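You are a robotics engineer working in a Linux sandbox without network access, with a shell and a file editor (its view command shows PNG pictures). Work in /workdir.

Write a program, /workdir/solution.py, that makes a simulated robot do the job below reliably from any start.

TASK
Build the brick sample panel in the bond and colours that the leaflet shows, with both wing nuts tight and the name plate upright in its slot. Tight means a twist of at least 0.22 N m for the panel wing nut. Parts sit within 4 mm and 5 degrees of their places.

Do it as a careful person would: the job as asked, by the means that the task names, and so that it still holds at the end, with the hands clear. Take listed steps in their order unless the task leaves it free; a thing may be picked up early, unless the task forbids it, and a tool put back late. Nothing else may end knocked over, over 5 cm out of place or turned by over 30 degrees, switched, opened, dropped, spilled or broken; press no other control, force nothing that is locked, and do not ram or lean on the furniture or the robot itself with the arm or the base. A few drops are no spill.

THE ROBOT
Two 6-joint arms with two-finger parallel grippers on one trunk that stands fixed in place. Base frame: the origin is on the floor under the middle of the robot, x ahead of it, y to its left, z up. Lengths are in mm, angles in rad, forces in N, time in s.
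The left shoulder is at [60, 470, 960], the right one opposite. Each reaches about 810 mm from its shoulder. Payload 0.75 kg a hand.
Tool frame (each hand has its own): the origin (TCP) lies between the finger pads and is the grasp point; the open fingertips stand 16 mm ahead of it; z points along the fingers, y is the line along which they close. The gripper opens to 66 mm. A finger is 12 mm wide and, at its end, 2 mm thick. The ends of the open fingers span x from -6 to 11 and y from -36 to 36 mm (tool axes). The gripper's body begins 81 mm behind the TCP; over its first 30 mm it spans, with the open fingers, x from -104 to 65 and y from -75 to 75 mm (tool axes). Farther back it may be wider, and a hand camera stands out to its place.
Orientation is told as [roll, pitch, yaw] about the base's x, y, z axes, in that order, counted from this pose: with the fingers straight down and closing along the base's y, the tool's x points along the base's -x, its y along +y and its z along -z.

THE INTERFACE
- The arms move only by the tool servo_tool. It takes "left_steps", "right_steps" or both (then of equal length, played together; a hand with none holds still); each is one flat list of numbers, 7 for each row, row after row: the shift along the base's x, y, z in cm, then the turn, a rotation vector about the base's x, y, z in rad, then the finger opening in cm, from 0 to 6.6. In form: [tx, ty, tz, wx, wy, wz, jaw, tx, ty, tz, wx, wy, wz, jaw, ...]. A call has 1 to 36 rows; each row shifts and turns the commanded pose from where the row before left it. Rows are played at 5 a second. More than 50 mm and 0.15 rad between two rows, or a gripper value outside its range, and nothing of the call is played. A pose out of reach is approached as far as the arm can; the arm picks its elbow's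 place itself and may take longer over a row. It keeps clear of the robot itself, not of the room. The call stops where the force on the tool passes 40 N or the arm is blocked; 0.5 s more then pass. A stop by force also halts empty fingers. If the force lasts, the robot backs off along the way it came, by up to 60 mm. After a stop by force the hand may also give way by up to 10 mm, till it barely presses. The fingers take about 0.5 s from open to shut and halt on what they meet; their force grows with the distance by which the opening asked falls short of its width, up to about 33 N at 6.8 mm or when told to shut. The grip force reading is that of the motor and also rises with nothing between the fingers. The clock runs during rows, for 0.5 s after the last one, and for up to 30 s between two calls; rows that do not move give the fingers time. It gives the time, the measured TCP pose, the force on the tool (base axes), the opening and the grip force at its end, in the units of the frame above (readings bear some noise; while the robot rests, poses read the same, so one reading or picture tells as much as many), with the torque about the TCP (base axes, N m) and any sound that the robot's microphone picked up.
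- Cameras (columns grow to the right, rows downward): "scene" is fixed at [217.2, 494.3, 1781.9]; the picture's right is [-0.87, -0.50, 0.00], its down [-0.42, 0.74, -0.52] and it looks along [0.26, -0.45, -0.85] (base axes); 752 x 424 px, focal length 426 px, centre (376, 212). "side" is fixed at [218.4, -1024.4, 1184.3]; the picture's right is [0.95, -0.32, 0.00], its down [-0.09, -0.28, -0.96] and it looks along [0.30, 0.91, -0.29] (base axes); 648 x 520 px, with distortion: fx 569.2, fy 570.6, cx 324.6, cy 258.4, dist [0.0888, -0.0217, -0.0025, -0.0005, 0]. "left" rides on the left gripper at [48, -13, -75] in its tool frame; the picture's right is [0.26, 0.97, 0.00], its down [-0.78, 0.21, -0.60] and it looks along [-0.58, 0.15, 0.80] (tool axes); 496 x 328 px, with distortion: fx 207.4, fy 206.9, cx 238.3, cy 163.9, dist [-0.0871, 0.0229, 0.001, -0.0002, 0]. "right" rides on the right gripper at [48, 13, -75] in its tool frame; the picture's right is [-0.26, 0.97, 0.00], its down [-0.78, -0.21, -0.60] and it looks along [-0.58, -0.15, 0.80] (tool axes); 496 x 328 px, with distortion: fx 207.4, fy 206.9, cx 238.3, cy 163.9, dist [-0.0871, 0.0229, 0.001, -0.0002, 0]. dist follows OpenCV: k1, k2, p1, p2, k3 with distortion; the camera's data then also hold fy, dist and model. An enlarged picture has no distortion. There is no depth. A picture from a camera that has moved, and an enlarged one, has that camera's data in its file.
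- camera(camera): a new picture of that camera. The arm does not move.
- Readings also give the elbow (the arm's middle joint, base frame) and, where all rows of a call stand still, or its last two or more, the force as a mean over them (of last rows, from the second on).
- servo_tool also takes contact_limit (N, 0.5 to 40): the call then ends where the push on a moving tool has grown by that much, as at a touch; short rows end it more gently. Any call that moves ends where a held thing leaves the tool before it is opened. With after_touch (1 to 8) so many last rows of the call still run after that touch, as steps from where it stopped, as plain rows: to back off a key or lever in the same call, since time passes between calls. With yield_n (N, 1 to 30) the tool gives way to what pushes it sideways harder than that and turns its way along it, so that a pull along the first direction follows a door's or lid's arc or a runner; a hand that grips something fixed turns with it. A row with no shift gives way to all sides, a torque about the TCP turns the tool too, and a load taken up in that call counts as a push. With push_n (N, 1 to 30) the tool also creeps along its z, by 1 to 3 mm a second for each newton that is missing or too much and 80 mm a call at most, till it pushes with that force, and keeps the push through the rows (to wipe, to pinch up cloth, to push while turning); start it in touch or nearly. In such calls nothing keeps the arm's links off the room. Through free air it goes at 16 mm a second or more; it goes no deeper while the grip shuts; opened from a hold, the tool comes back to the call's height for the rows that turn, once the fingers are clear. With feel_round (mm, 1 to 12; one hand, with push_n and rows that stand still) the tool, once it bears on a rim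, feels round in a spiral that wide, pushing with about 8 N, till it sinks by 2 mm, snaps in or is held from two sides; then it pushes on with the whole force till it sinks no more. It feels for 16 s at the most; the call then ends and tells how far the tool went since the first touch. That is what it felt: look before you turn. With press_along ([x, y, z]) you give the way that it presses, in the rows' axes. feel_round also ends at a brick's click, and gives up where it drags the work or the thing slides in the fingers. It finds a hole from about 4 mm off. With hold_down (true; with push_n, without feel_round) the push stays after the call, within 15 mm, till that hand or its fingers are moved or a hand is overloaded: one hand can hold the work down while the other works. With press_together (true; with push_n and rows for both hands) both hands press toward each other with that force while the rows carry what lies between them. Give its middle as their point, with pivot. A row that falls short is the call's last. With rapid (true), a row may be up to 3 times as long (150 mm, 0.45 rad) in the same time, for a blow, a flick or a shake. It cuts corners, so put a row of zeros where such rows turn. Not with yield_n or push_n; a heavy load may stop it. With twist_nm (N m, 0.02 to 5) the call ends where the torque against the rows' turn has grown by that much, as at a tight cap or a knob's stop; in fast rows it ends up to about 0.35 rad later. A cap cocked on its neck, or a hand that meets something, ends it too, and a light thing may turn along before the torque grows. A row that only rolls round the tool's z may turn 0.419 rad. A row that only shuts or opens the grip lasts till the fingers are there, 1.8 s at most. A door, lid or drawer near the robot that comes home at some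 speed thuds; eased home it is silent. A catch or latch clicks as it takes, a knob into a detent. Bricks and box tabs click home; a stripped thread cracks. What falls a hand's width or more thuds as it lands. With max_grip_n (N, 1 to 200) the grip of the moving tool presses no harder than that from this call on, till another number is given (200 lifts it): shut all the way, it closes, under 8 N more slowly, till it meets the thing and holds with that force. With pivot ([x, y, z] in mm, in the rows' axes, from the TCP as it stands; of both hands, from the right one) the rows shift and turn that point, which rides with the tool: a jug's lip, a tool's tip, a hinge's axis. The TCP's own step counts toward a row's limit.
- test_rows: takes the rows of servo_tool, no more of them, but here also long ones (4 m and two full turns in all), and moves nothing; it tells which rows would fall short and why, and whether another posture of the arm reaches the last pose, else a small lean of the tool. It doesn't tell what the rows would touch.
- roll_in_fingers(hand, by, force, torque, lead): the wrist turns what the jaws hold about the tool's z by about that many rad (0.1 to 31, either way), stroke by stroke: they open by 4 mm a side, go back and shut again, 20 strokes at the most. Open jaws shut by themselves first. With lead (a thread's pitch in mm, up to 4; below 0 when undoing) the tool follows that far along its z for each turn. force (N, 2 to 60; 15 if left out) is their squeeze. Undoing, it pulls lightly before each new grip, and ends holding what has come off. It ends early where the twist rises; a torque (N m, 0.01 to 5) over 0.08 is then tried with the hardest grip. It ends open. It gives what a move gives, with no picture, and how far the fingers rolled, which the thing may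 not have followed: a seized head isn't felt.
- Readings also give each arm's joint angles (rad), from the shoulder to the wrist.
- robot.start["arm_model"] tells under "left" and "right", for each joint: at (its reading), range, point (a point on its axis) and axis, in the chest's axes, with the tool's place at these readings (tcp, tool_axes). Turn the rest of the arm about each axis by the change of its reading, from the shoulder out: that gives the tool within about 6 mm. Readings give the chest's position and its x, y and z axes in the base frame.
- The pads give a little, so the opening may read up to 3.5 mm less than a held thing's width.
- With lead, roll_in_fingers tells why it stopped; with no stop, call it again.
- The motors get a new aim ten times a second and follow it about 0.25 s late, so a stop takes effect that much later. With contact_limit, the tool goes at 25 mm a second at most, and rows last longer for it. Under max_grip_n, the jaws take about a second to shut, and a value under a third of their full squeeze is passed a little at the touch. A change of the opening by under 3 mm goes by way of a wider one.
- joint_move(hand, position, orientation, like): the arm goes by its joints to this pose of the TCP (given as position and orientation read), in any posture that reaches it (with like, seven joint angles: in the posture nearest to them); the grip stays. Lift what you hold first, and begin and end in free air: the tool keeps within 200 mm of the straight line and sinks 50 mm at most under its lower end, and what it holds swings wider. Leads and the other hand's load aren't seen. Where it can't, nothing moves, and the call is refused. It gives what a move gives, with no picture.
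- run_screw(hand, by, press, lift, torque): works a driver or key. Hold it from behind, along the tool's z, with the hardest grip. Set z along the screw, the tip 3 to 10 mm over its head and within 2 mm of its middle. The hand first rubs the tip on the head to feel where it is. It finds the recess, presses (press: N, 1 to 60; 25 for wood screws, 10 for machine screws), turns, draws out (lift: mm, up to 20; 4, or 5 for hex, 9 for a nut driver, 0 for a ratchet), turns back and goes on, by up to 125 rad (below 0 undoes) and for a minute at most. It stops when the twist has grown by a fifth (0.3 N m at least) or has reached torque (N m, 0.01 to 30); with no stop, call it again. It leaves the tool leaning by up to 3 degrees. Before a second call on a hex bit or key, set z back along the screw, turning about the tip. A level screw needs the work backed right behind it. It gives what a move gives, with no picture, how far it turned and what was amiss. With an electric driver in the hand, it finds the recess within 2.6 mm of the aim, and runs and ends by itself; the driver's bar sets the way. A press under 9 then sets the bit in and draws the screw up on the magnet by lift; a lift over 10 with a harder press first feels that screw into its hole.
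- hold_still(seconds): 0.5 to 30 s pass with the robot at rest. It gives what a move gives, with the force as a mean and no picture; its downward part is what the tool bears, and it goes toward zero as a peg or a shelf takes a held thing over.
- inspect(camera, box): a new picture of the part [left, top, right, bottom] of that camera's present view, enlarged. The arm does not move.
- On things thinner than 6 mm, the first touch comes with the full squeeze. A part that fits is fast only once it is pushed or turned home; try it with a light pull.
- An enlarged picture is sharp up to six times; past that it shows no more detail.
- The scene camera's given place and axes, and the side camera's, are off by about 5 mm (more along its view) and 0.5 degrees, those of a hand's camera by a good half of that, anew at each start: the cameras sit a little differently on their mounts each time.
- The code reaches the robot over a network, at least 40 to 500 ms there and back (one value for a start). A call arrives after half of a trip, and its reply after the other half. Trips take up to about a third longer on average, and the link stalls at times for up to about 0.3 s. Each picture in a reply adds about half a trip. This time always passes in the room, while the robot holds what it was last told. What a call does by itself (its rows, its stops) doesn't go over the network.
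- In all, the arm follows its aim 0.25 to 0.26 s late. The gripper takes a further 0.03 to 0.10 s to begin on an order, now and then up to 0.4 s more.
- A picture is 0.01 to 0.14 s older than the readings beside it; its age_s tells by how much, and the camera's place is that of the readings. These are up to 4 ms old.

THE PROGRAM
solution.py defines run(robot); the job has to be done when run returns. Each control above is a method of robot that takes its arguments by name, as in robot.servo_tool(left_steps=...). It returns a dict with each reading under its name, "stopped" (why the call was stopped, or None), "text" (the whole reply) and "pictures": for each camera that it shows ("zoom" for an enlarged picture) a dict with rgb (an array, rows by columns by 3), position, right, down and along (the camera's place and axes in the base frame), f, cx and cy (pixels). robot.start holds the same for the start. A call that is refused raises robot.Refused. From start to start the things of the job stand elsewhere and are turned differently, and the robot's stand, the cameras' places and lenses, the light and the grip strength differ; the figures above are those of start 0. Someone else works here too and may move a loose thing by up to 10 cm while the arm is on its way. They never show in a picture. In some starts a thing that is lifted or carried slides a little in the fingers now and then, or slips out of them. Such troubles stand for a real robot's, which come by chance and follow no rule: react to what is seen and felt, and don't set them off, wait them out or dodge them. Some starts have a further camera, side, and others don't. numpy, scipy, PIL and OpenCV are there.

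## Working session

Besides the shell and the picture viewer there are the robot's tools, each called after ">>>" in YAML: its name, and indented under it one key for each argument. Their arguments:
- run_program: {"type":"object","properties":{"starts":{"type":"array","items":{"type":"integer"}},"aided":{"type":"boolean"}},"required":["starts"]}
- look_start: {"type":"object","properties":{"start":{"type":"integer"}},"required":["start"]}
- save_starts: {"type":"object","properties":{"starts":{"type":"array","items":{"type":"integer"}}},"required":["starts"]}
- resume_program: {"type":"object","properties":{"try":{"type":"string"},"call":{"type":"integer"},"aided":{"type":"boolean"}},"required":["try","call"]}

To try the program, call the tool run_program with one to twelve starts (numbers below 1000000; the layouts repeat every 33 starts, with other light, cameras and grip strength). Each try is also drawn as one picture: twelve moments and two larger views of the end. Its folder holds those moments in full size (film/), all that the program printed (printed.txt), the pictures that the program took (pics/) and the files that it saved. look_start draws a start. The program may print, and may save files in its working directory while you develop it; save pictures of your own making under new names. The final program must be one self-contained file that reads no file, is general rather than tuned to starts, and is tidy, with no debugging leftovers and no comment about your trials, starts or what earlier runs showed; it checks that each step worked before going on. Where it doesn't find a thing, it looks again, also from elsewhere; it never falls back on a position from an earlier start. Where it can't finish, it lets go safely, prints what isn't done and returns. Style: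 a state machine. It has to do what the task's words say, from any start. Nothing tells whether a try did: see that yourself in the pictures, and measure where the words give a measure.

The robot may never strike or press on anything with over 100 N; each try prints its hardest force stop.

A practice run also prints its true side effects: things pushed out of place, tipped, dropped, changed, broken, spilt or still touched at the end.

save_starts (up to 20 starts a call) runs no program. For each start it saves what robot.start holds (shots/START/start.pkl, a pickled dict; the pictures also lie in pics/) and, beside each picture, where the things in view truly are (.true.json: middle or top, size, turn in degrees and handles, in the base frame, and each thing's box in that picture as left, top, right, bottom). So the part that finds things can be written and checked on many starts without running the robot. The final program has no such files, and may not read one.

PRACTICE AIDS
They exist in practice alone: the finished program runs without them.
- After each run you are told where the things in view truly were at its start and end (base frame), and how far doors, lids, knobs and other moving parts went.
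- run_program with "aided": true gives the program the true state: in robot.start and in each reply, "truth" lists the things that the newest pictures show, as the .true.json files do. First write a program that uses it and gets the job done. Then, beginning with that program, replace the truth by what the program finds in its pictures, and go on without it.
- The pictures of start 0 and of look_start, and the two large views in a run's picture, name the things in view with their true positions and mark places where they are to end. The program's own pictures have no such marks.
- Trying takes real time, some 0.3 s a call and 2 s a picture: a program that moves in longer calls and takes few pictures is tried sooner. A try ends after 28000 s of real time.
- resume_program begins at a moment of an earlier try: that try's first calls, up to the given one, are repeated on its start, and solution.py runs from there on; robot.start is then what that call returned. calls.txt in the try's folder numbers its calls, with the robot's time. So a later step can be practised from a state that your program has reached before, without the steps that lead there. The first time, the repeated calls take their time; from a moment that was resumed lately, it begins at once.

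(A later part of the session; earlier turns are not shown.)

```bash
cd /workdir; cat src/60_moves.py src/62_survey.py src/65_handling.py src/68_step.py
```

```text
# Poses and looks that the skills share
def pointing(azimuth,lean,roll=0.):
    """The tool's axes when it leans from straight down toward an azimuth; without roll it closes level, its camera below."""
    return rz(azimuth)@ry(-lean)@DOWN@rz(roll)
def tool_with(R,local,point):
    """The tool pose with axes R that has this point of the tool's frame at a point of the base frame."""
    return frame(R,point-R@np.array(local,float))
def back(T,distance): return T@frame(p=-distance*EZ)
FINGERTIP=np.array([(TIP_X0+TIP_X1)/2,0,TIP_Z])
def shows(hand,T,points):
    """How badly a shut hand at tool pose T sees these points: the share that is hidden or near the picture's rim."""
    lens,eye=hand.world.lenses[hand.name],T@hand.camera.local
    around=(np.reshape(points,(-1,1,3))+np.vstack([10*np.eye(3),-10*np.eye(3)])).reshape(-1,3); rays=around-eye[:3,3]
    scene=[(finger.shape,T) for finger in hand.fingers]+[(body.shape,body.pose) for body in hand.world.things]
    hidden=cast(scene,eye[:3,3],rays)[0]<1-40/norm(rays)
    return np.mean(hidden|~lens.inside(lens.project(eye,around),20))
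def viewpoint(hand,points,wish,keep_off):
    """A clear tool pose with the camera near the place wish and with a free view of these points."""
    random,options,rated,room=np.random.default_rng(2),[],[],hand.clearance(0)
    for _ in range(600):
        eye=wish+random.normal(0,random.uniform(5,60),3); sight=unit(np.reshape(points,(-1,3)).mean(0)-eye)
        R=pointing(np.arctan2(sight[1],sight[0])+random.normal(0,0.5),np.arccos(-sight[2])+random.normal(0,0.5),random.normal(0,0.5)+random.choice([0,1.57,-1.57]))
        T=tool_with(R,hand.camera.local[:3,3],eye)
        q=hand.joints_for(T) if (R@hand.camera.local[:3,2])@sight>0.8 else None
        if q is not None: options.append((norm(eye-wish)/50+0.5*np.abs(q-hand.q).max()+2*max(0,0.35-q[4]),len(options),T,q))
    for cost,_,T,q in sorted(options):
        if rated and cost>min(rated)[0]: break
        cost+=6*shows(hand,T,points)
        if (not rated or cost<min(rated)[0]) and room(q)>25 and not in_the_way(hand,keep_off,q): rated.append((cost,len(rated),T))
    if not rated: raise Trouble(f'the {hand.name} hand finds no place to look from')
    return min(rated)[2]
def middle_of(thing): return apply(thing.pose,thing.shape.middle)
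def home(hand): return frame(pointing(-0.5*hand.side,0.3,-hand.side*np.pi/2+0.5*hand.side),[330,350*hand.side,1030])
def parked(hand):
    """A pose in which the arm hides none of the table from the scene camera."""
    return frame(pointing(-0.8*hand.side,1.,0.6*hand.side),[185,170*hand.side,1035])
def at_home(hand): return norm(hand.pose[:3,3]-home(hand)[:3,3])<20
def in_the_way(hand,postures,q=None):
    own=hand.filling()(hand.q if q is None else q)
    return any(room_between(own,balls)<30 for balls in postures)
def room_needed(hand,poses,bare=False): return [hand.filling(None,bare)(q) for q in map(hand.joints_for,poses) if q is not None]
def make_room(hand,poses):
    """Sends the other hand home if it is near these poses."""
    if in_the_way(hand.other,room_needed(hand,poses)): hand.other.travel(home(hand.other))
def watch(hand,points,wish,keep_off):
    """Brings a hand's camera near the place wish, with a free view of these points, unless it is as good as there."""
    if norm(hand.camera.pose[:3,3]-wish)>100 or hand.jaw or shows(hand,hand.pose,points)>0.15 or in_the_way(hand,keep_off):
        hand.travel(viewpoint(hand,points,wish,keep_off),0)
# Finding the things of the job, at the start and whenever one is not where it was
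STOCK=collections.Counter(('base','leaflet','plate','nut','nut')+('rail',)*len(COURSES)+sum(COURSES,()))
def missing(world): return STOCK-collections.Counter(thing.kind for thing in world.things)
def family(kind): return kind.split()[0]
def hue_due(kind): return dict(base='grey',leaflet='grey',rail='grey',plate='yellow',nut='yellow').get(family(kind),kind.split()[-1])
def resting_poses(kind,fallen):
    """The poses in which a thing may rest on the table, as at the base frame's origin."""
    high=shape_of(kind).high; most=0.6 if kind in ('base','leaflet') else np.pi/2
    rests=[np.eye(4)]*(kind!='plate')+[frame(ry(np.pi/2),high[0]*EZ)]*(fallen and family(kind) in ('full','half','plate'))
    return [place(0,0,TABLE_Z,yaw)@rest for rest in rests for yaw in np.linspace(-most,most,int(2*most*high[1]/4.5)+1,endpoint=False)]
def has_room(world,shape,pose):
    """Whether a model in this pose would be on the table and hardly reach into the known things."""
    table=world.table; at=apply(inverse(table.pose),pose[:3,3])
    if (at<table.shape.low)[:2].any() or (at>table.shape.high)[:2].any(): return False
    if not len(shape.balls): return True
    planes=world.obstacles([thing for thing in world.things if thing.kind in ('table','holder')])
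    outside=(planes[:,:,:3]@apply(pose,shape.balls[:,:3]).T+planes[:,:,3:]).max(1)
    return (shape.balls[:,3]-outside).max()<6
def spot(world,name,view,fallen):
    """Searches a picture for the things that are missing, the large ones first, and adds those that it shows."""
    eye=world.cameras[name].pose; grid=apply(world.table.pose,np.mgrid[-360:260:20,-600:601:20,0:1].reshape(3,-1).T)
    grid=grid[view.inside(view.project(eye,grid))&((grid-eye[:3,3])@eye[:3,2]>0),:2]; found=[]
    if len(grid)<20: return
    search=Search(view,eye,grid.min(0),grid.max(0))
    def rate(model,pose):
        scene=world.scene()+[(shape_of(model),pose)]
        hue=hue_of(view,eye,scene,len(scene)-1) if has_room(world,*scene[-1]) else None
        kind=next((kind for kind in missing(world) if family(kind)==family(model) and hue_due(kind)==hue),None)
        if kind is None: return 0,None,pose
        scene[-1]=shape_of(kind if ' ' in kind else model),pose
        score,match,pose=agreement(view,eye,scene,len(scene)-1,lying(2,120/shape_of(model).high[1],pose))
        return score*(match>0.3),kind,pose
    for model in ('base','leaflet','rail','full buff','half buff','plate in holder','plate','nut'):
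        def wanted(): return family(model) in map(family,missing(world))
        poses=resting_poses(model,fallen)
        rated=[rate(model,pose) for pose in search.candidates(shape_of(model),poses,80)] if wanted() and poses else []
        while wanted():
            rated=sorted((entry for entry in rated if entry[0]>2),key=lambda entry:-entry[0])
            if not rated: break
            score,kind,pose=rate(model,rated.pop(0)[2])
            if score<=2: continue
            if rated and score<0.9*rated[0][0]: rated.append((score,kind,pose)); continue
            score,kind,pose=max((rate(model,slid) for slid in slides(pose,min(100,0.6*shape_of(model).high[1]))),key=lambda entry:entry[0])
            if score>2: found+=take_in(world,kind,model,pose,name,view); dbg.say('found',kind,pose[:3,3],yaw_of(pose)/DEG,score)
    if found: world.learn(name,view,found)
def slides(pose,reach):
    """A pose, and others up to reach from it along the thing's length, where only its ends tell them apart."""
    return [pose@place(0,y,0) for y in sorted(np.arange(-(reach//6),reach//6+1)*6,key=abs)]
def take_in(world,kind,model,pose,name,view):
    if model=='plate in holder':
        world.things=[thing for thing in world.things if thing.kind!='holder']
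        holder=world.add_seen(model,pose,name,view); holder.kind='holder'
        return [holder,world.add(kind,frame(p=HOLDER_FLOOR*EZ),doubt_of((0.4,0.7,0.2),(0.1,2,0.4)),holder)]
    thing=world.add_seen(kind,pose,name,view)
    if kind=='base': world.base=thing; world.table.parent,world.table.offset=thing,np.eye(4)
    return [thing]
def loose(world,kinds):
    """The things of these kinds that are neither built in nor held."""
    holders=[thing for thing in world.things if thing.kind=='holder']
    return [thing for thing in world.things if thing.kind in kinds and thing is not world.base and (thing.parent is None or thing.parent in holders)]
def review(world,name,view,fallen):
    """Learns from a picture and searches it for the things that are missing or that it does not bear out."""
    if world.learn(name,view)<0.4 and name!='scene' and world.base is not None: return
    doubtful=[thing for thing in loose(world,STOCK) if thing.match is not None and thing.match<0.27]
    hues=[hue_of(view,world.cameras[name].pose,world.scene(),world.things.index(thing)) for thing in doubtful]
    dbg.say('doubtful',*[(thing.kind,f'{thing.match:.2f}',hue) for thing,hue in zip(doubtful,hues)])
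    world.things=[thing for thing in world.things if thing not in doubtful]
    if missing(world): spot(world,name,view,fallen)
    for thing,hue in zip(doubtful,hues):
        if hue in (None,hue_due(thing.kind)) and missing(world)[thing.kind]: world.things.append(thing)
def survey(world):
    """Looks over the table with the scene camera, and with the hands' cameras at the start and while something is missing."""
    first=world.base is None
    for name in ('right','left'): world.hands[name].travel(parked(world.hands[name]),0)
    review(world,'scene',world.mosaic(list(itertools.product((310,830),(-570,530),(TABLE_Z,TABLE_Z+60))),1.3),not first)
    for name,x,y in (('left',480,300),('left',660,300),('right',500,-420),('right',560,-100)):
        if first or missing(world):
            hand=world.hands[name]; points=[[x+dx,y+dy,TABLE_Z+20] for dx in (-150,0,150) for dy in (-110,110)]
            hand.travel(viewpoint(hand,points,[min(x-130,420),0.9*y,1150],[]),0); review(world,name,world.picture(name),not first)
    dbg.say('missing',dict(missing(world)))
    if world.base is None: raise Trouble("the panel's base is not found")
# Picking things up, putting them down and passing them on. A grip is the tool's pose in the thing's frame.
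LIFT=70.
MASS={'full':0.42,'half':0.21,'rail':0.25,'plate':0.03,'nut':0.03}
def top_grip(height,depth,tilt,camera_side,along=0.):
    """A grip that closes across a thing from above, tilted along it."""
    return tool_with(rx(tilt)@rz(-camera_side*np.pi/2)@DOWN,FINGERTIP,np.array([0,along,height-depth]))
def closing_axis(grip): return int(np.argmax(np.abs(grip[:3,1])*[2,1,1]))
def width_in(thing,grip): return (thing.shape.high-thing.shape.low)[closing_axis(grip)]
def skew_of(grip): return np.arccos(min(1,abs(grip[closing_axis(grip),1])))
def pad_cover(thing,grip):
    """The least and the greatest y, in the tool's frame, of what lies of a thing between the pads."""
    grid=np.meshgrid(*(np.linspace(a,b,int((b-a)/1.5)+2) for a,b in zip(thing.shape.low,thing.shape.high)),sparse=True)
    x,y,z=(sum(row[axis]*grid[axis] for axis in range(3))+row[3] for row in inverse(grip)[:3])
    covered=y[(z<TIP_Z+2)&(np.abs(x-FINGERTIP[0])<7.4+0.17*(TIP_Z-z))]
    return (covered.min(),covered.max()) if len(covered) else (0.,0.)
def jaw_for(thing,grip):
    if skew_of(grip)<4*DEG: return min(OPEN,width_in(thing,grip)+14)
    return min(OPEN,2*np.abs(pad_cover(thing,grip)).max()+8)
def pad_doubt(grip,shift,turn):
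    """The doubt of a held thing that may have slid along the pads and turned on them by so much."""
    across=np.arange(3)==closing_axis(grip)
    return doubt_of(np.where(across,0.3,shift),np.where(across,turn,0.7))
def shut_on(hand,thing,grip):
    """Shuts the fingers on a thing, which rides with the hand from now on; the pads square it up as far as friction lets them."""
    hand.grip(0); dbg.state(hand,'shut')
    width,skew=width_in(thing,grip),skew_of(grip)
    if not 0.85*width-2<hand.gap<(width+20*np.sin(skew))/np.cos(skew)+2.5: raise Trouble(f'the {thing.kind} is not between the fingers')
    local=inverse(hand.pose)@thing.pose; normal=local[:3,closing_axis(grip)]*np.sign(local[1,closing_axis(grip)])
    turn=unit(np.cross(normal,EY))*np.arccos(min(1,normal[1])); poses=[]
    far_edge=apply(local,thing.shape.high*[1,0,1]+apply(grip,FINGERTIP)*EY)
    for part in np.linspace(1,0,1 if skew<4*DEG or width<5 else 2+int(skew/(8*DEG))):
        held=turned(local,rotation(part*turn),far_edge)
        poses.append(shifted(held,-np.mean(pad_cover(thing,inverse(held)))*EY))
    thing.put(hand.pose@poses[0],pad_doubt(grip,1.2+10*skew,1.2),hand); hand.load=MASS[family(thing.kind)]
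    return poses
def has_lost(hand): return hand.held is not None and hand.gap<0.4*width_in(hand.held,inverse(hand.held.local))
def let_go(hand,pose,doubt,parent=None):
    hand.held.put(pose,doubt,parent); hand.load=0.
def room_to_pick(hand,thing,pose,grip,lift=LIFT):
    T=pose@grip; return hand.room_at([T,back(T,30),back(T,60),shifted(T,lift*EZ)],jaw_for(thing,grip),[thing])
def rated_grips(hand,thing,pose,grips):
    """Those of the grips in which a thing can be picked up from a pose, with their costs; the best first."""
    rooms=[room_to_pick(hand,thing,pose,grip) for grip in grips]
    return sorted([(0.5*rank-min(room,2),grip) for rank,(room,grip) in enumerate(zip(rooms,grips)) if room>-4],key=lambda rated:rated[0])
def skew_grip(hand,thing):
    """For a thing that is too far or too hemmed in for a square grip: the least skew one that hooks its far top edge, or None."""
    high,mass=thing.shape.high,MASS[family(thing.kind)]; aside=min(high[1]-6,15/mass)
    def grip_of(v,camera_side):
        tilt,tip,twist,along=v; R=rz(twist)@ry(-tip)@top_grip(0,0,tilt,camera_side)[:3,:3]
        grip=tool_with(R,FINGERTIP-(8+max(0,high[2]/8-10*tip))*EZ,high*[1,0,1]+along*EY)
        return grip@frame(p=np.mean(pad_cover(thing,grip))*EY)
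    def cost(v,camera_side):
        grip=grip_of(v,camera_side); T=thing.pose@grip; beyond=norm(back(T,WRIST_TO_TCP)[:3,3]-shoulder(hand.side))-592
        room=hand.room_at([T,back(T,35)],jaw_for(thing,grip),[thing],0.3) if beyond<8 else -np.inf
        return 0.1*np.arccos(abs(grip[0,1]))/DEG+0.05*mass*abs(v[3])+0.1*abs(v[0])+0.2*max(0,beyond)-np.clip(room,-30,4)
    limits=[(-1.1,1.1),(0,0.95),(-0.5,0.5),(-aside,aside)]
    found=[(differential_evolution(cost,limits,(side,),maxiter=22,popsize=9,seed=1,polish=False),side) for side in (1,-1)]
    best,side=min(found,key=lambda result:result[0].fun); dbg.say('skew',best.x*[57,57,57,1],side,best.fun)
    return grip_of(best.x,side) if best.fun<8 else None
def pick(hand,thing,grip,way_out=()):
    """Picks a thing up; way_out holds shifts that first free it from where it sits."""
    world=hand.world
    def target(distance=0): return back(thing.pose@grip,distance)
    make_room(hand,[target(),target(80)]); dbg.say('pick',thing.kind,hand.name,thing.pose[:3,3],'z',grip[:3,2],'skew',skew_of(grip)/DEG)
    hand.travel(target(60),jaw_for(thing,grip)); confirm(hand,thing); dbg.true(thing,'seen')
    hand.move(target(30),step=25); world.look(hand.name); hand.settle(target(30),tolerance=1.2)
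    hand.move(target(),step=15); hand.settle(target(),tolerance=1.5,tries=1); dbg.say('miss',difference(target(),hand.pose)[:3])
    poses=shut_on(hand,thing,grip)
    if way_out: hand.move(*(shifted(hand.pose,shift) for shift in way_out),step=5,touch=True); dbg.state(hand,'out')
    for _ in range(3):
        why=hand.move(lifted(hand) if skew_of(grip)<25*DEG else back(hand.pose,60),step=20)
        if has_lost(hand): raise Trouble(f'the {thing.kind} has left the fingers')
        if not why: break
    else: raise Trouble(why)
    if len(poses)>1:
        views={hand.name:world.picture(hand.name),'scene':world.picture('scene',middle_of(thing),2*thing.shape.high[1]+80)}
        world.locate(thing,[hand.pose@pose for pose in poses],doubt_of((2,2,4),4),views); dbg.true(thing,'skew held'); dbg.say('skew',skew_of(inverse(thing.local))/DEG,thing.match)
def lifted(hand):
    """The tool's pose straight above, or a little nearer where the arm would be stretched too far."""
    toward=unit((shoulder(hand.side)-hand.pose[:3,3])*[1,1,0])
    poses=[shifted(hand.pose,LIFT*EZ+nearer*toward) for nearer in range(0,30,3)]
    return next((T for T in poses if (q:=hand.joints_for(T)) is not None and hand.allows(q,JOINT_MARGIN/2)),poses[-1])
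def confirm(hand,thing):
    """Makes sure, from the hand that hovers over it, that a thing still is where it was."""
    world=hand.world; view=world.picture(hand.name); world.locate(thing,slides(thing.pose,min(30,0.6*thing.shape.high[1])),lying(1.5,0.7,thing.pose),{hand.name:view})
    hue=hue_of(view,hand.camera.pose,world.scene(),world.things.index(thing)); dbg.say('confirm',thing.match,hue)
    if thing.match<(0.15 if hue in (None,hue_due(thing.kind)) else 0.3):
        world.things.remove(thing)
        raise Trouble(f'the {thing.kind} is not where it was')
def free_spots(hand,thing):
    """Poses in which a thing would stand on the table clear of all others, those between the arms first."""
    world=hand.world; planes=world.obstacles([thing,world.table]); balls=thing.shape.balls
    for x,y in sorted(itertools.product(np.arange(0,240,10)+apply(world.table.pose,world.table.shape.low)[0]+30,range(-400,381,20)),key=lambda spot:np.hypot(spot[0]-400,spot[1])):
        outside=(planes[:,:,:3]@(balls[:,:3]+[x,y,TABLE_Z]).T+planes[:,:,3:]).max(1)
        if (outside-balls[:,3]).min()>14: yield place(x,y,TABLE_Z)
def can_put(hand,thing,grip,spot):
    return hand.room_at([spot@grip,back(spot@grip,50),shifted(spot@grip,40*EZ)],jaw_for(thing,grip),[thing])>-2
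def put_down(hand,spot):
    world,thing=hand.world,hand.held
    def at(height): return shifted(spot,height*EZ)@inverse(thing.local)
    make_room(hand,[at(0),at(80)]); hand.travel(at(25)); thing.loosen(pad_doubt(inverse(thing.local),2,2))
    world.look(hand.name); world.look('scene',spot[:3,3],1.2*thing.shape.high[1]*2+100); dbg.true(thing,'to put')
    hand.settle(at(12),tolerance=1.5,tries=2); hand.move(at(2),at(-2.5),step=6,touch=True)
    jaw=jaw_for(thing,inverse(thing.local)); let_go(hand,place(*thing.pose[:2,3],TABLE_Z,yaw_of(thing.pose)),lying(2,1))
    hand.grip(jaw); hand.move(back(hand.pose,50),step=20,touch=True); world.look(hand.name); dbg.true(thing,'put')
def set_aside(hand,suits):
    """Puts the held thing down on a free spot, if it can be on one that suits."""
    thing=hand.held; spots=[spot for spot in itertools.islice(free_spots(hand,thing),80) if can_put(hand,thing,inverse(thing.local),spot)]
    if not spots: raise Trouble(f'there is no place to put the {thing.kind} down')
    put_down(hand,next(filter(suits,spots),spots[0]))
def fetch(hand,things,grips,any_grips):
    """Gets one of the things into a hand in one of the grips. If none lies right for that, one is first set down where it does."""
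    for _ in range(3):
        ways=[(*rated,thing) for thing in things for rated in rated_grips(hand,thing,thing.pose,grips)]
        if ways:
            _,grip,thing=min(ways,key=lambda way:way[0])
            pick(hand,thing,grip)
            return thing
        giver,thing,grip=way_to_bring(hand.world,things,any_grips); pick(giver,thing,grip)
        set_aside(giver,lambda spot:rated_grips(hand,thing,spot,grips))
        if giver is not hand: giver.travel(home(giver))
    raise Trouble(f'no {things[0].kind} comes within reach of the {hand.name} hand')
def way_to_bring(world,things,any_grips):
    """A hand, one of the things and a grip with which it can be brought to a free spot between the arms."""
    pairs=sorted(itertools.product(world.hands.values(),things),key=lambda pair:norm(pair[1].pose[:3,3]-shoulder(pair[0].side)))
    for hand,thing in pairs:
        spots=list(itertools.islice(free_spots(hand,thing),3))
        for _,grip in rated_grips(hand,thing,thing.pose,any_grips(hand)):
            if any(can_put(hand,thing,grip,spot) for spot in spots): return hand,thing,grip
    for hand,thing in pairs[:2]:
        grip=skew_grip(hand,thing)
        if grip is not None: return hand,thing,grip
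    raise Trouble(f'no {things[0].kind} can be reached')
def hand_over(giver,spot,grip):
    """The giver shows what it holds at the pose spot, and the other hand takes it in this grip."""
    world,taker,thing=giver.world,giver.other,giver.held; given=inverse(thing.local)
    def target(distance=0): return back(thing.pose@grip,distance)
    jaw=jaw_for(thing,grip)+12; taker.travel(back(spot@grip,110),jaw); giver.travel(spot@given); taker.move(target(70)); thing.loosen(pad_doubt(given,2,1.5))
    world.look(giver.name); world.look(taker.name); world.look('scene',middle_of(thing),2*thing.shape.high[1]+60); dbg.true(thing,'shown')
    taker.move(target(35)); world.look(taker.name); taker.settle(target(35),tolerance=1.2)
    taker.move(target(),step=15); taker.settle(target(),tolerance=1.5,tries=2); dbg.say('miss',difference(target(),taker.pose)[:3]); world.look(giver.name)
    shut_on(taker,thing,grip); giver.load=0.; thing.loosen(doubt_of(0.5,1.2))
    giver.grip(jaw_for(thing,given)+5); giver.move(back(giver.pose,60),step=20); world.look(giver.name); world.look(taker.name); dbg.true(thing,'taken')
# What all steps of the job have in common
class Step:
    """A part is fetched, fitted and checked; one that does not sit right is mended."""
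    def __init__(self,world,kind,name):
        self.world,self.kind,self.name=world,kind,name
        self.hand=self.part=None; self.mends=self.troubles=0
    def stock(self):
        things=loose(self.world,[self.kind])
        if not things: raise Trouble(f'no {self.kind} is found')
        return things
    def misfit(self):
        """How far the middle of the part is from its place, and how far the part is turned."""
        seat=self.seat(); turn=difference(seat,self.part.pose)[3:]
        return middle_of(self.part)-apply(seat,self.part.shape.middle),turn
    def passable(self):
        """Whether the part is within the job's limits, though it did not pass the stricter check."""
        shift,turn=self.misfit()
        return norm(shift)<4.5 and norm(turn)<5.5*DEG
    def mend(self): """Without a remedy of its own, a step is only checked again."""
```

```bash
cd /workdir; cat src/70_slips.py src/72_rails.py; cat lg; ls runs | tail -8
```

```text
# Laying a slip. The panel is too far away to set one down upright: it lands leaning, with its near lower edge
# against the near lip, and the near finger then stands it up.
SLIP_DEPTH,SLIP_JAW,RAISING_JAW,HOVER=15.,34.,28.,66.
def leaning(seat,lean,x,y=0.,z=0.):
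    """A slip's pose when it leans toward the robot and has its near lower edge at x, y, z from its seat."""
    return seat@frame(ry(-lean),(x,y,z))@frame(p=SLIP_THICK/2*EX)
def raising(seat,grip,lean,more):
    """Tool poses and openings with which the near fingertip stands a leaning slip up, while the tool leans more."""
    corner=np.array([TIP_X0 if grip[2,0]>0 else TIP_X1,0,TIP_Z]); _,y,z=apply(grip,corner); poses=[]
    parts=np.array([0,0.1,0.25,0.45,0.65,0.85,1]); jaws=np.interp(parts,[0,0.45],[SLIP_THICK+1,RAISING_JAW])
    for part,jaw in zip(parts,jaws):
        R=(leaning(seat,lean+more*part,0)@grip)[:3,:3]; height=z+(SLIP_HEIGHT-12-z)*part
        point=apply(leaning(seat,lean*(1-part)+2*DEG*part,-10.5),[-SLIP_THICK/2,y,height])
        poses.append(tool_with(R,corner-np.sign(grip[0,1])*jaw/2*EY,point))
    return poses,jaws
def way_to_lay(hand,seat,grip):
    """The least lean at which a slip in this grip can be landed, the lean for coming in, and the tool's further lean."""
    def clear(lean,heights): return hand.room_at([leaning(seat,lean,-9,0,z)@grip for z in heights],SLIP_THICK+4)>5
    def stands(lean,more):
        steps,_=raising(seat,grip,lean,more)
        return hand.room_at([steps[3],steps[-1],back(steps[-1],35)],SLIP_JAW)>4
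    for lean in np.arange(12,49,2)*DEG:
        if clear(lean,[0]) and clear(lean-DEG,[0]):
            high=next((lean+extra for extra in np.arange(0,25,2)*DEG if all(clear(lean+extra*part,[HOVER*part]) for part in (1,0.65,0.3))),None)
            more=next((more for more in np.arange(0,17,4)*DEG if stands(lean,more)),None)
            if high is not None and more is not None: return lean,high,more
    return None
def slip_grips(hand,most=70):
    return [top_grip(SLIP_HEIGHT,SLIP_DEPTH,-hand.side*tilt,-hand.side*camera_side) for tilt in np.arange(0,most+1,10)*DEG for camera_side in (1,-1)]
def grips_to_lay(hand,seat):
    """Grips in which a slip can be laid on its seat, the best first, and the least lean that they need."""
    rated=[]
    for number,grip in enumerate(slip_grips(hand,50)):
        way=way_to_lay(hand,seat,grip)
        if way: rated.append((np.dot(way,[1,0.2,0.2])+0.12*abs(grip[1,2])+4*DEG*(number%2),number,way[0],grip))
    return [grip for *_,grip in sorted(rated)],min([lean for _,_,lean,_ in rated],default=np.inf)
def course_floor(course): return CHANNEL_FLOOR+course*(SLIP_HEIGHT+WEB)

class SlipStep(Step):
    """A course is laid from the left; each slip is slid against the one before it, and the last comes down along its rod."""
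    def __init__(self,world,course,number):
        kinds=COURSES[course]; lengths=[2*shape_of(kind).high[1] for kind in kinds]
        super().__init__(world,kinds[number],f'the {kinds[number]} slip {number+1} of course {course+1}')
        self.z,self.last=course_floor(course),number==len(kinds)-1; self.grip=self.way=None
        self.y,self.toward,self.aside=ROD_Y-4-sum(lengths[:number])-lengths[number]/2,1,4+2*number
        if self.last: self.y,self.toward,self.aside=4-ROD_Y+lengths[number]/2,-1,-2
    def seat(self): return self.world.base.pose@place(0,self.y,self.z)
    def fetch(self):
        things=self.stock(); options=[]
        for hand in self.world.hands.values():
            grips,lean=grips_to_lay(hand,self.seat()); at_hand=any(thing.pose[1,3]*hand.side>0 for thing in things)
            options.append((lean-8*DEG*at_hand,hand.side,hand,grips)); dbg.say(hand.name,'lean',lean/DEG)
        *_,self.hand,grips=min(options)
        self.part=fetch(self.hand,things,grips,slip_grips)
    def plan(self):
        self.grip=inverse(self.part.local); self.way=way_to_lay(self.hand,self.seat(),self.grip)
        if self.way is None: raise Trouble(f'the {self.kind} slip cannot be laid in this grip')
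        dbg.say('lean',np.array(self.way)/DEG)
    def at(self,x,y,z):
        """The tool's pose when the slip's near lower edge is at x, z from the seat and y beyond it."""
        return leaning(self.seat(),np.interp(z,[0,HOVER],self.way[:2]),x,self.toward*y,z)@inverse(self.part.local)
    def edge(self):
        """The x, y and z of both ends of the slip's near lower edge."""
        ends=[[-SLIP_THICK/2,y,0] for y in (self.part.shape.low[1],self.part.shape.high[1])]
        return apply(inverse(self.seat())@self.part.pose,ends).T
    def look(self):
        self.world.look(self.hand.other.name,apply(self.seat(),[-15,0,40]),1.2*FULL); self.world.look(self.hand.name)
    def watch(self,poses):
        middle,end=apply(self.seat(),[-15,0,40]),self.part.shape.high[1]
        points=middle+[[0,y,z] for y in (-end,0,end) for z in (0,60)]
        watch(self.hand.other,points,middle+[-190,-170*self.hand.side,150],room_needed(self.hand,poses))
    def fit(self):
        hand=self.hand; self.plan(); self.watch([self.at(-6,0,z) for z in (0,72,140)])
        hand.travel(self.at(-8,-max(self.aside,3),HOVER+4)); self.part.loosen(pad_doubt(inverse(self.part.local),2,1.5)); self.look(); dbg.true(self.part,'hover')
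        self.plan(); self.enter(); hand.move(self.at(-8,-self.aside,9),step=15,touch=True)
        self.look(); dbg.true(self.part,'low'); dbg.say('edge',self.edge()); self.land(); self.stand_up()
    def enter(self):
        """Lowers the slip beside its neighbour; the last of a course has to find its gap."""
        hand=self.hand
        for attempt in range(4):
            hand.settle(self.at(-8,-max(self.aside,1),HOVER),tolerance=1.2,tries=2)
            if not self.last: return
            hand.move(*(self.at(-8,attempt-self.aside,z) for z in (HOVER-2,SLIP_HEIGHT-18)),step=9,touch=True)
            self.part.loosen(pad_doubt(inverse(self.part.local),1,1.5)); self.world.look(hand.other.name); dbg.say('gap',self.edge())
            if self.edge()[2].max()<SLIP_HEIGHT-7: return
        raise Trouble(f'the {self.kind} slip does not go into its gap')
    def land(self):
        """Sets the near lower edge down in the channel and draws it against the near lip."""
        depth,pull,way_in=4,11,[self.at(-8,3,7)]
        for _ in range(4):
            self.hand.move(*way_in,self.at(-9,2,1-depth),self.at(-pull,2,-depth),step=4,touch=True)
            x,_,z=self.edge(); dbg.say('landed',self.edge(),depth,pull); dbg.snap(self.world,self.hand.other.name,middle_of(self.part),250); dbg.true(self.part)
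            if z.mean()<1.7 and x.max()<-9: return
            if z.mean()<1.7: pull,way_in=pull+1.2,[]
            elif x.min()<-11.5: pull,way_in=pull-1,[self.at(-7,2,4)]
            else: depth,way_in=depth+3,[]
    def stand_up(self):
        hand=self.hand; lean,_,more=self.way; steps,_=raising(self.seat(),inverse(self.part.local),lean,more)
        let_go(hand,self.seat(),doubt_of((2,1.5,1),(0.3,6,0.4)),self.world.base)
        here=hand.pose; ahead=shifted(here,2*here[:3,1]*np.sign(here[0,1]))
        hand.play([hand.joints_for(T) for T in (here,here,ahead,ahead)],[0,24,24,24],touch=True)
        hand.play([hand.joints_for(T) for T in steps[2:]],[RAISING_JAW+1]*5,touch=True)
        hand.move(back(hand.pose,35),step=15,jaw=SLIP_JAW)
    def check(self):
        self.look(); shift,turn=self.misfit(); dbg.true(self.part,'stood'); dbg.say('rel',shift,turn/DEG,self.part.match)
        return (np.abs(shift)<[2.5,3,1.8]).all() and norm(turn)<3.5*DEG and (self.last or shift[1]>-1.8)
    def mend(self):
        """The far finger tips the slip back between the fingers, and it is lifted a little and landed anew."""
        hand,slip,seat,grip=self.hand,self.part,self.seat(),self.grip; along=self.misfit()[0][1]; lean,_,more=self.way
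        behind=tool_with((leaning(seat,lean+more,0)@grip)[:3,:3],FINGERTIP+np.sign(grip[0,1])*21*EY,apply(slip.pose,[17,0,50]))
        held=leaning(seat,lean+4*DEG,-9.5,along); deep=back(held@grip,-7); self.watch([behind,back(behind,60)])
        hand.travel(back(behind,25),42,ignore=[slip]); hand.settle(back(behind,25),tolerance=1.5,tries=2); hand.move(behind,step=10)
        poses=between(behind,deep,4,1); hand.play([hand.joints_for(T) for T in poses],np.linspace(40,24,len(poses)),touch=True)
        hand.move(held@grip,step=4,touch=True); slip.put(hand.pose@inverse(grip),doubt_of(1,1)); shut_on(hand,slip,grip)
        slip.loosen(pad_doubt(grip,2,1.5)); hand.move(self.at(-7,-2,12)); self.look(); dbg.true(slip,'again'); self.land(); self.stand_up()
# Threading a rail. One hand lifts it from the table, the other takes it over from the front, with
# a level tool, sets one hole after the other on its rod and lets it down.
RAIL_HEIGHT=WEB+2*LIP
HOLES=np.array([[0,ROD_Y,LIP],[0,-ROD_Y,LIP]])
ROD_TIPS=np.array([[0,ROD_Y,ROD_TOP],[0,-ROD_Y,ROD_TOP]])
def rail_grips(hand,places):
    """Grips from above, at these distances from the middle toward the hand's side."""
    return [top_grip(RAIL_HEIGHT,RAIL_HEIGHT-1-5.4*np.sin(tilt),-hand.side*tilt,-hand.side*camera_side,along*hand.side)
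        for along in places for tilt in np.array([30,40,45,20,10])*DEG for camera_side in (1,-1)]
def front_grip(hand,depth):
    return tool_with(pointing(-20*DEG*hand.side,np.pi/2,hand.side*np.pi/2),FINGERTIP,np.array([depth-RAIL_WIDTH/2,-2*hand.side,RAIL_HEIGHT/2]))
def over_rods(base,offsets):
    """A rail's pose when its left and right holes lie at these offsets from the rods' tips."""
    left,right=ROD_TIPS+offsets; y=unit(left-right)
    return base.pose@tool_with(axes(EZ-y*y[2],y),HOLES[0],left)
def hole_offsets(base,rail): return apply(inverse(base.pose)@rail.pose,HOLES)-ROD_TIPS
def thread(hand,seat,deep):
    """Puts the held rail on the rods, the far hole first, and lets it drop on its seat; deep tells of a grip over its whole width."""
    world,rail,watcher=hand.world,hand.held,hand.other; far=int(hand.side>0); tips=apply(world.base.pose,ROD_TIPS)
    def offsets(at_far,at_near): return np.outer(np.roll([at_far,at_near],far),EZ)
    def at(offsets): return over_rods(world.base,offsets)@inverse(held)
    def look(both):
        world.look(watcher.name,tips[far],130)
        if both: world.look('scene',tips[1-far],150)
        dbg.say('holes',hole_offsets(world.base,rail))
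    held=rail.local; lowest=(inverse(world.base.pose)@seat())[2,3]+LIP-ROD_TOP+(40 if deep else 13)
    watch(watcher,tips,tips[far]+[-150,70*watcher.side,70],room_needed(hand,[hand.pose]+[shifted(at(offsets(10,24)),[x,0,0]) for x in (0,-60,-120)]))
    hand.travel(at(offsets(25,39))); rail.loosen(pad_doubt(inverse(held),1.5,1))
    for _ in range(2):
        look(True); held=rail.local; hand.settle(at(offsets(6,20)),apply(held,HOLES),0.8,3)
    for hole,aim in ((far,offsets(-7,9)),(1-far,np.maximum(offsets(-12,-9),lowest))):
        for _ in range(6):
            hand.move(at(aim),step=4,turn=0.02,touch=True); rail.loosen(doubt_of(0.3,(1,0.4,0.2))); look(hole!=far)
            seen=hole_offsets(world.base,rail)[hole]
            if seen[2]<-3: break
            aim[hole,:2]-=seen[:2]*[1,hole==far]
        else: raise Trouble('a hole of the rail does not go on its rod')
    hand.move(at(offsets(lowest,lowest)),step=12,touch=True); dbg.state(hand,'low'); dbg.true(rail)
    let_go(hand,seat(),doubt_of((1,1,3),(0.6,2,0.2)),world.base); hand.send([hand.aim]*4,np.linspace(18,52 if deep else 19,4))
    here=shifted(hand.pose,-10*deep*EZ); hand.move(back(here,28),back(here,50),step=7,touch=True)

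class RailStep(Step):
    def __init__(self,world,course):
        super().__init__(world,'rail',f'the rail on course {course+1}')
        self.z,self.deep=course_floor(course)+SLIP_HEIGHT-LIP,course<len(COURSES)-1
    def seat(self): return self.world.base.pose@place(0,0,self.z)
    def fetch(self):
        self.hand=self.world.hands['right' if self.seat()[1,3]<0 else 'left']; giver=self.hand.other
        nearest=sorted(self.stock(),key=lambda rail:rail.pose[0,3])[:1]
        self.part=fetch(giver,nearest,rail_grips(giver,[40]),lambda hand:rail_grips(hand,[0,25,50,70]))
        hand_over(giver,place(480,20*self.hand.side,960),front_grip(self.hand,RAIL_WIDTH+2 if self.deep else 11))
    def fit(self): thread(self.hand,self.seat,self.deep)
    def check(self):
        self.world.look(self.hand.other.name); self.world.look(self.hand.name)
        shift,turn=self.misfit(); dbg.true(self.part,'seated'); dbg.say('rel',shift,turn/DEG,self.part.match)
        return norm(shift)<3.5 and norm(turn)<4*DEG
#!/bin/bash
d=$(ls -d /workdir/runs/* | tail -${2:-1} | head -1); echo $d; grep -vE "${1:-^$}" $d/log.txt | cut -c1-${3:-210}
042_start5
042_start6
042_start8
042_start9
043_start14
044_start34
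045_start34
046_start34
```

```bash
cd /workdir; ./lg " look |TEXT" | tail -48; cat t9.py; cat src/35_search.py | sed -n 1,60p
```

```text
#81 108s pick nut left [618.1 383.4 740.0] z [0.3 0.0 -1.0] skew 0.0
#83 113s located nut [5.9]
#83 113s confirm 0.59 yellow
#83 113s seen nut est [617.6 383.5 751.4] yaw -1.3 tilt 0.0
#88 120s miss [-0.6 -0.7 -1.2]
#89 122s shut left [620.4 381.9 766.3] q [0.13 0.84 1.29 0.06 0.76 0.15] F [-2.8 -0.4 0.6] M [-0.05 -0.05 0.00] gap 39.1 28.2
#93 127s to put nut est [485.7 57.9 777.4] yaw 0.2 tilt 0.8
#98 135s put nut est [485.5 61.4 751.5] yaw -0.1 tilt 0.0
#98 135s pick nut left [485.5 61.4 740.0] z [0.7 0.0 -0.7] skew 0.0
#100 138s located nut [6.2]
#100 138s confirm 0.62 yellow
#100 138s seen nut est [484.7 61.8 751.5] yaw -0.1 tilt 0.0
#105 145s miss [0.8 0.6 -0.9]
#106 147s shut left [482.6 61.2 765.7] q [0.93 0.89 1.43 -1.16 0.72 1.93] F [-1.2 1.0 2.1] M [0.03 0.03 0.09] gap 39.0 28.1
#107 149s swing 15.0
#111 157s nut [0.2 2.3 19.1] 0.78 0.36
#111 157s  nut est [669.2 150.8 1049.2] yaw -12.7 tilt 0.8
#116 162s nut [-0.5 -0.4 3.3] 0.26 0.36
#116 162s  nut est [668.7 148.1 1033.4] yaw -12.2 tilt 0.3
#119 165s nut [-0.3 -0.0 -2.3] 0.51 0.36
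#119 165s  nut est [668.7 148.6 1027.9] yaw -11.9 tilt 0.5
#124 170s nut [-1.0 -0.7 6.3] 0.71 0.35
#124 170s  nut est [668.0 148.0 1036.4] yaw -11.8 tilt 0.7
#129 176s nut [-0.1 0.1 -2.5] 0.78 0.35
#129 176s  nut est [668.9 148.7 1027.6] yaw -11.6 tilt 0.8
#130 179s turned left [669.2 150.2 1037.4] q [0.37 0.76 0.69 0.43 0.93 -0.46] F [-12.8 6.2 -0.8] M [0.01 -0.21 0.05] gap 39.0 27.9
#134 182s nut [0.3 0.5 -5.5] 0.56 0.4
#134 182s  nut est [669.4 149.2 1024.6] yaw -42.6 tilt 0.6
#142 201s shut at -15 left [672.6 147.1 1034.0] q [0.34 0.65 1.33 -0.74 -0.49 0.75] F [-5.9 1.7 1.1] M [0.07 0.10 -0.01] gap 36.0 28.0
#143 203s end at -44 None left [672.1 146.1 1034.8] q [0.20 0.91 0.83 -1.43 -1.01 1.40] F [-5.1 1.3 0.5] M [-0.15 0.00 0.11] gap 36.0 27.8
#145 204s located nut [3.0]
#145 204s height 7.8 lag -0.11 0.3
#145 204s  nut est [669.7 148.5 1023.9] yaw -72.3 tilt 0.0
#147 212s shut at 45 left [672.2 148.5 1035.0] q [0.69 0.91 0.84 1.63 -1.01 -1.41] F [-4.5 3.8 1.3] M [-0.03 0.02 -0.15] gap 11.7 28.1
#148 217s end at -45 None left [670.6 145.5 1033.1] q [0.20 0.92 0.83 -1.43 -1.02 1.40] F [-7.2 0.5 -0.6] M [-0.08 0.10 0.12] gap 11.6 27.9
#150 219s located nut [3.3]
#150 219s height 7.34 lag -0.55 0.33
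#150 219s  nut est [669.7 148.5 1023.4] yaw -163.3 tilt 0.0
#152 226s shut at 44 left [673.0 149.2 1036.3] q [0.69 0.90 0.85 1.63 -1.00 -1.41] F [-2.7 2.3 0.6] M [-0.05 0.10 -0.15] gap 35.7 27.7
#153 232s end at -45 None left [670.4 145.2 1033.5] q [0.20 0.91 0.84 -1.42 -1.01 1.39] F [1.3 -3.5 1.6] M [0.00 0.01 0.14] gap 35.7 27.9
#155 233s located nut [3.0]
#155 233s height 6.94 lag 0.15 0.3
#155 233s  nut est [669.7 148.5 1023.0] yaw 107.7 tilt 0.0
#157 240s shut at 45 left [670.1 148.6 1035.0] q [0.69 0.90 0.86 1.62 -1.01 -1.39] F [-5.4 4.1 -0.6] M [-0.03 0.06 -0.06] gap 12.2 27.8
#158 246s end at -45 None left [670.9 147.1 1033.4] q [0.19 0.91 0.84 -1.42 -1.01 1.39] F [-2.1 -0.7 0.0] M [-0.13 0.06 0.14] gap 11.5 27.4
#160 248s located nut [3.8]
#160 248s height 6.5 lag -10.76 0.38
#160 248s  nut est [669.8 148.5 1022.6] yaw 6.9 tilt 0.0
from dev import *
import sys
def panel(w):
    for st in panel_steps(w):
        t=loose(w,[st.kind])[0]; t.put(st.seat(),doubt_of(0.3,0.1),w.base)
for n in map(int,sys.argv[1:]):
    offline(); w,L,R=fake_world(n); panel(w); print('=====',n)
    w.add('nut',place(672,292,740,0.6) if n%2 else place(530,450,740,-0.6),lying(1,1))
    try:
        st=PlateStep(w); st.fetch(); print(st.part.local.round(2)); st.fit()
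        for name in ('right','left'):
            st=NutStep(w,name); st.fetch(); st.start_on_rod(); h=st.hand
            h.other.travel(home(h.other)); bend_wrist(h,-1,58); h.travel(back(at_wings(h,0,1018),60),58); h.move(at_wings(h,0,1013))
            for z in (1013,1005):
                print('room',[round(h.room_at([at_wings(h,s,z)],58,[st.part]),1) for s in np.linspace(-SWING,SWING,7)],[round(h.clearance(58,[st.part])(h.joints_for(at_wings(h,s,z))),1) for s in (-SWING,SWING)])
            h.move(back(h.pose,60)); bend_wrist(h,1,58)
    except Trouble: print(traceback.format_exc()[-900:])
# Searching a picture for a thing that rests somewhere on the table
GRID,TILE,LEVEL=2.5,130,4.
HUES=dict(table=(0,-0.01),buff=(0.03,0.07),brown=(0.15,0.02),red=(0.62,0.12),grey=(-0.09,-0.16),yellow=(0.08,0.3))
class Search:
    """Tries models at all points of a grid between the corners low and high, by the picture's edges as they lie on level planes."""
    def __init__(self,view,eye,low,high):
        self.view,self.eye,self.low=view,eye,np.array(low,float); self.count=((np.array(high)-low)/GRID).astype(int)
        self.edges,self.evidence=functools.cache(self.edges),functools.lru_cache(100)(self.evidence)
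    def edges(self,level):
        """The merit and the direction of the edges on one plane, and where the picture covers it."""
        x,y=np.mgrid[-40:self.count[0]+40:0.5,-40:self.count[1]+40:0.5]*GRID+self.low[:,None,None]
        pixels=self.view.project(self.eye,np.dstack([x,y,np.full_like(x,level*LEVEL)]))
        shades=cv2.GaussianBlur(tints(np.log(self.view.sample(pixels)+10))*np.float32([2.2,1.3,1.3]),(0,0),0.9)
        gx,gy=np.gradient(shades,axis=(0,1)); tensor=((gx+1j*gy)[::2,::2]**2).sum(-1); strength=np.abs(tensor)
        return strength/(strength+0.03**2),np.angle(tensor),self.view.inside(pixels[::2,::2],2)
    def evidence(self,level,direction):
        merit,angle,covered=self.edges(level)
        return np.pad((merit*np.maximum(0,np.cos(angle-direction*np.pi/12))**4-0.2)*covered,100).astype(np.float32)
    def template(self,shape,pose):
        """The visible edge pieces of a model: their planes, doubled directions, offsets in grid steps and weights."""
        sight=pose[:3,3]-self.eye[:3,3]; eye=frame(axes(sight,EX+0.1*EY),self.eye[:3,3]); lens=blank_view(round(norm(sight)/1.3,-1))
        pieces=Pieces(lens,eye,[(shape,pose)],[0],16+shape.high[1]/20); level=np.rint(pieces.points[:,2]/LEVEL)
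        rays=[np.column_stack([pieces.middle+k*pieces.half,np.ones(len(pieces))])@eye[:3,:3].T for k in (-1,1)]
        a,b=(eye[:2,3]+ray[:,:2]/ray[:,2:]*(level[:,None]*LEVEL-eye[2,3]) for ray in rays)
        direction=np.rint(np.arctan2(*(b-a).T)*-24/np.pi)%24; edges=shape.edges[pieces.edge]
        used=(pieces.points[:,2]<TABLE_Z+60)|(edges[:,2]==edges[:,5])
        return np.column_stack([level,direction,np.rint(((a+b)/2-pose[:2,3])/GRID)])[used].astype(int).tolist(),pieces.weight[used]
    def candidates(self,shape,poses,count):
        """The count best places of a model that may rest in these poses, each given as at the base frame's origin."""
        best,which=np.full(self.count,-np.inf,np.float32),np.zeros(self.count,int)
        spans=[np.linspace(0,n,-(-n//TILE)+1).astype(int) for n in self.count]
        for (x0,x1),(y0,y1) in itertools.product(*(zip(ends,ends[1:]) for ends in spans)):
            for number,pose in enumerate(poses):
                score=np.zeros((x1-x0,y1-y0),np.float32)
                for (level,direction,dx,dy),weight in zip(*self.template(shape,self.placed(pose,(x0+x1)/2,(y0+y1)/2))):
                    cv2.scaleAdd(self.evidence(level,direction)[x0+dx+140:x1+dx+140,y0+dy+140:y1+dy+140],weight,score,score)
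                which[x0:x1,y0:y1][score>best[x0:x1,y0:y1]]=number; best[x0:x1,y0:y1]=np.maximum(score,best[x0:x1,y0:y1])
        peaks=np.argwhere(best==cv2.dilate(best,np.ones((7,7)))); peaks=peaks[np.argsort(-best[tuple(peaks.T)])[:count]]
        return [self.placed(poses[which[x,y]],x,y) for x,y in peaks]
    def placed(self,pose,x,y): return shifted(pose,np.r_[self.low+np.array([x,y])*GRID,0])

@functools.lru_cache(4)
def blank_view(f): return View(dict(rgb=np.zeros((600,600,1)),f=f,cx=300,cy=300,along=EZ,down=EY,position=np.zeros(3)))
def hue_of(view,eye,scene,number):
    """The name of the hue by which a thing's main paint differs from the table round it; None if too little of either shows."""
    shape,T=scene[number]; random=np.random.default_rng(0); hues=[]
    own=apply(T,random.uniform(shape.low,shape.high,(400,3))); around=np.r_[T[:2,3],TABLE_Z]+random.normal(0,(70,110,0),(400,3))
    for points,wanted in ((own,shape.paints[0]),(around,PAINT['table'])):
        pixels=view.project(eye,points); _,paint,owner=cast(scene,eye[:3,3],points-eye[:3,3])
        colours=view.sample(pixels[(paint==wanted)&view.inside(pixels)&((owner==number%len(scene))|(points is around))])
        if len(colours)<12: return None
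        clear=colours[colours.max(1)<250]; hues.append(np.median(tints(np.log((clear if len(clear)>12 else colours)+10))[:,1:],0))
    return min(HUES,key=lambda name:norm(hues[0]-hues[1]-HUES[name]))
```

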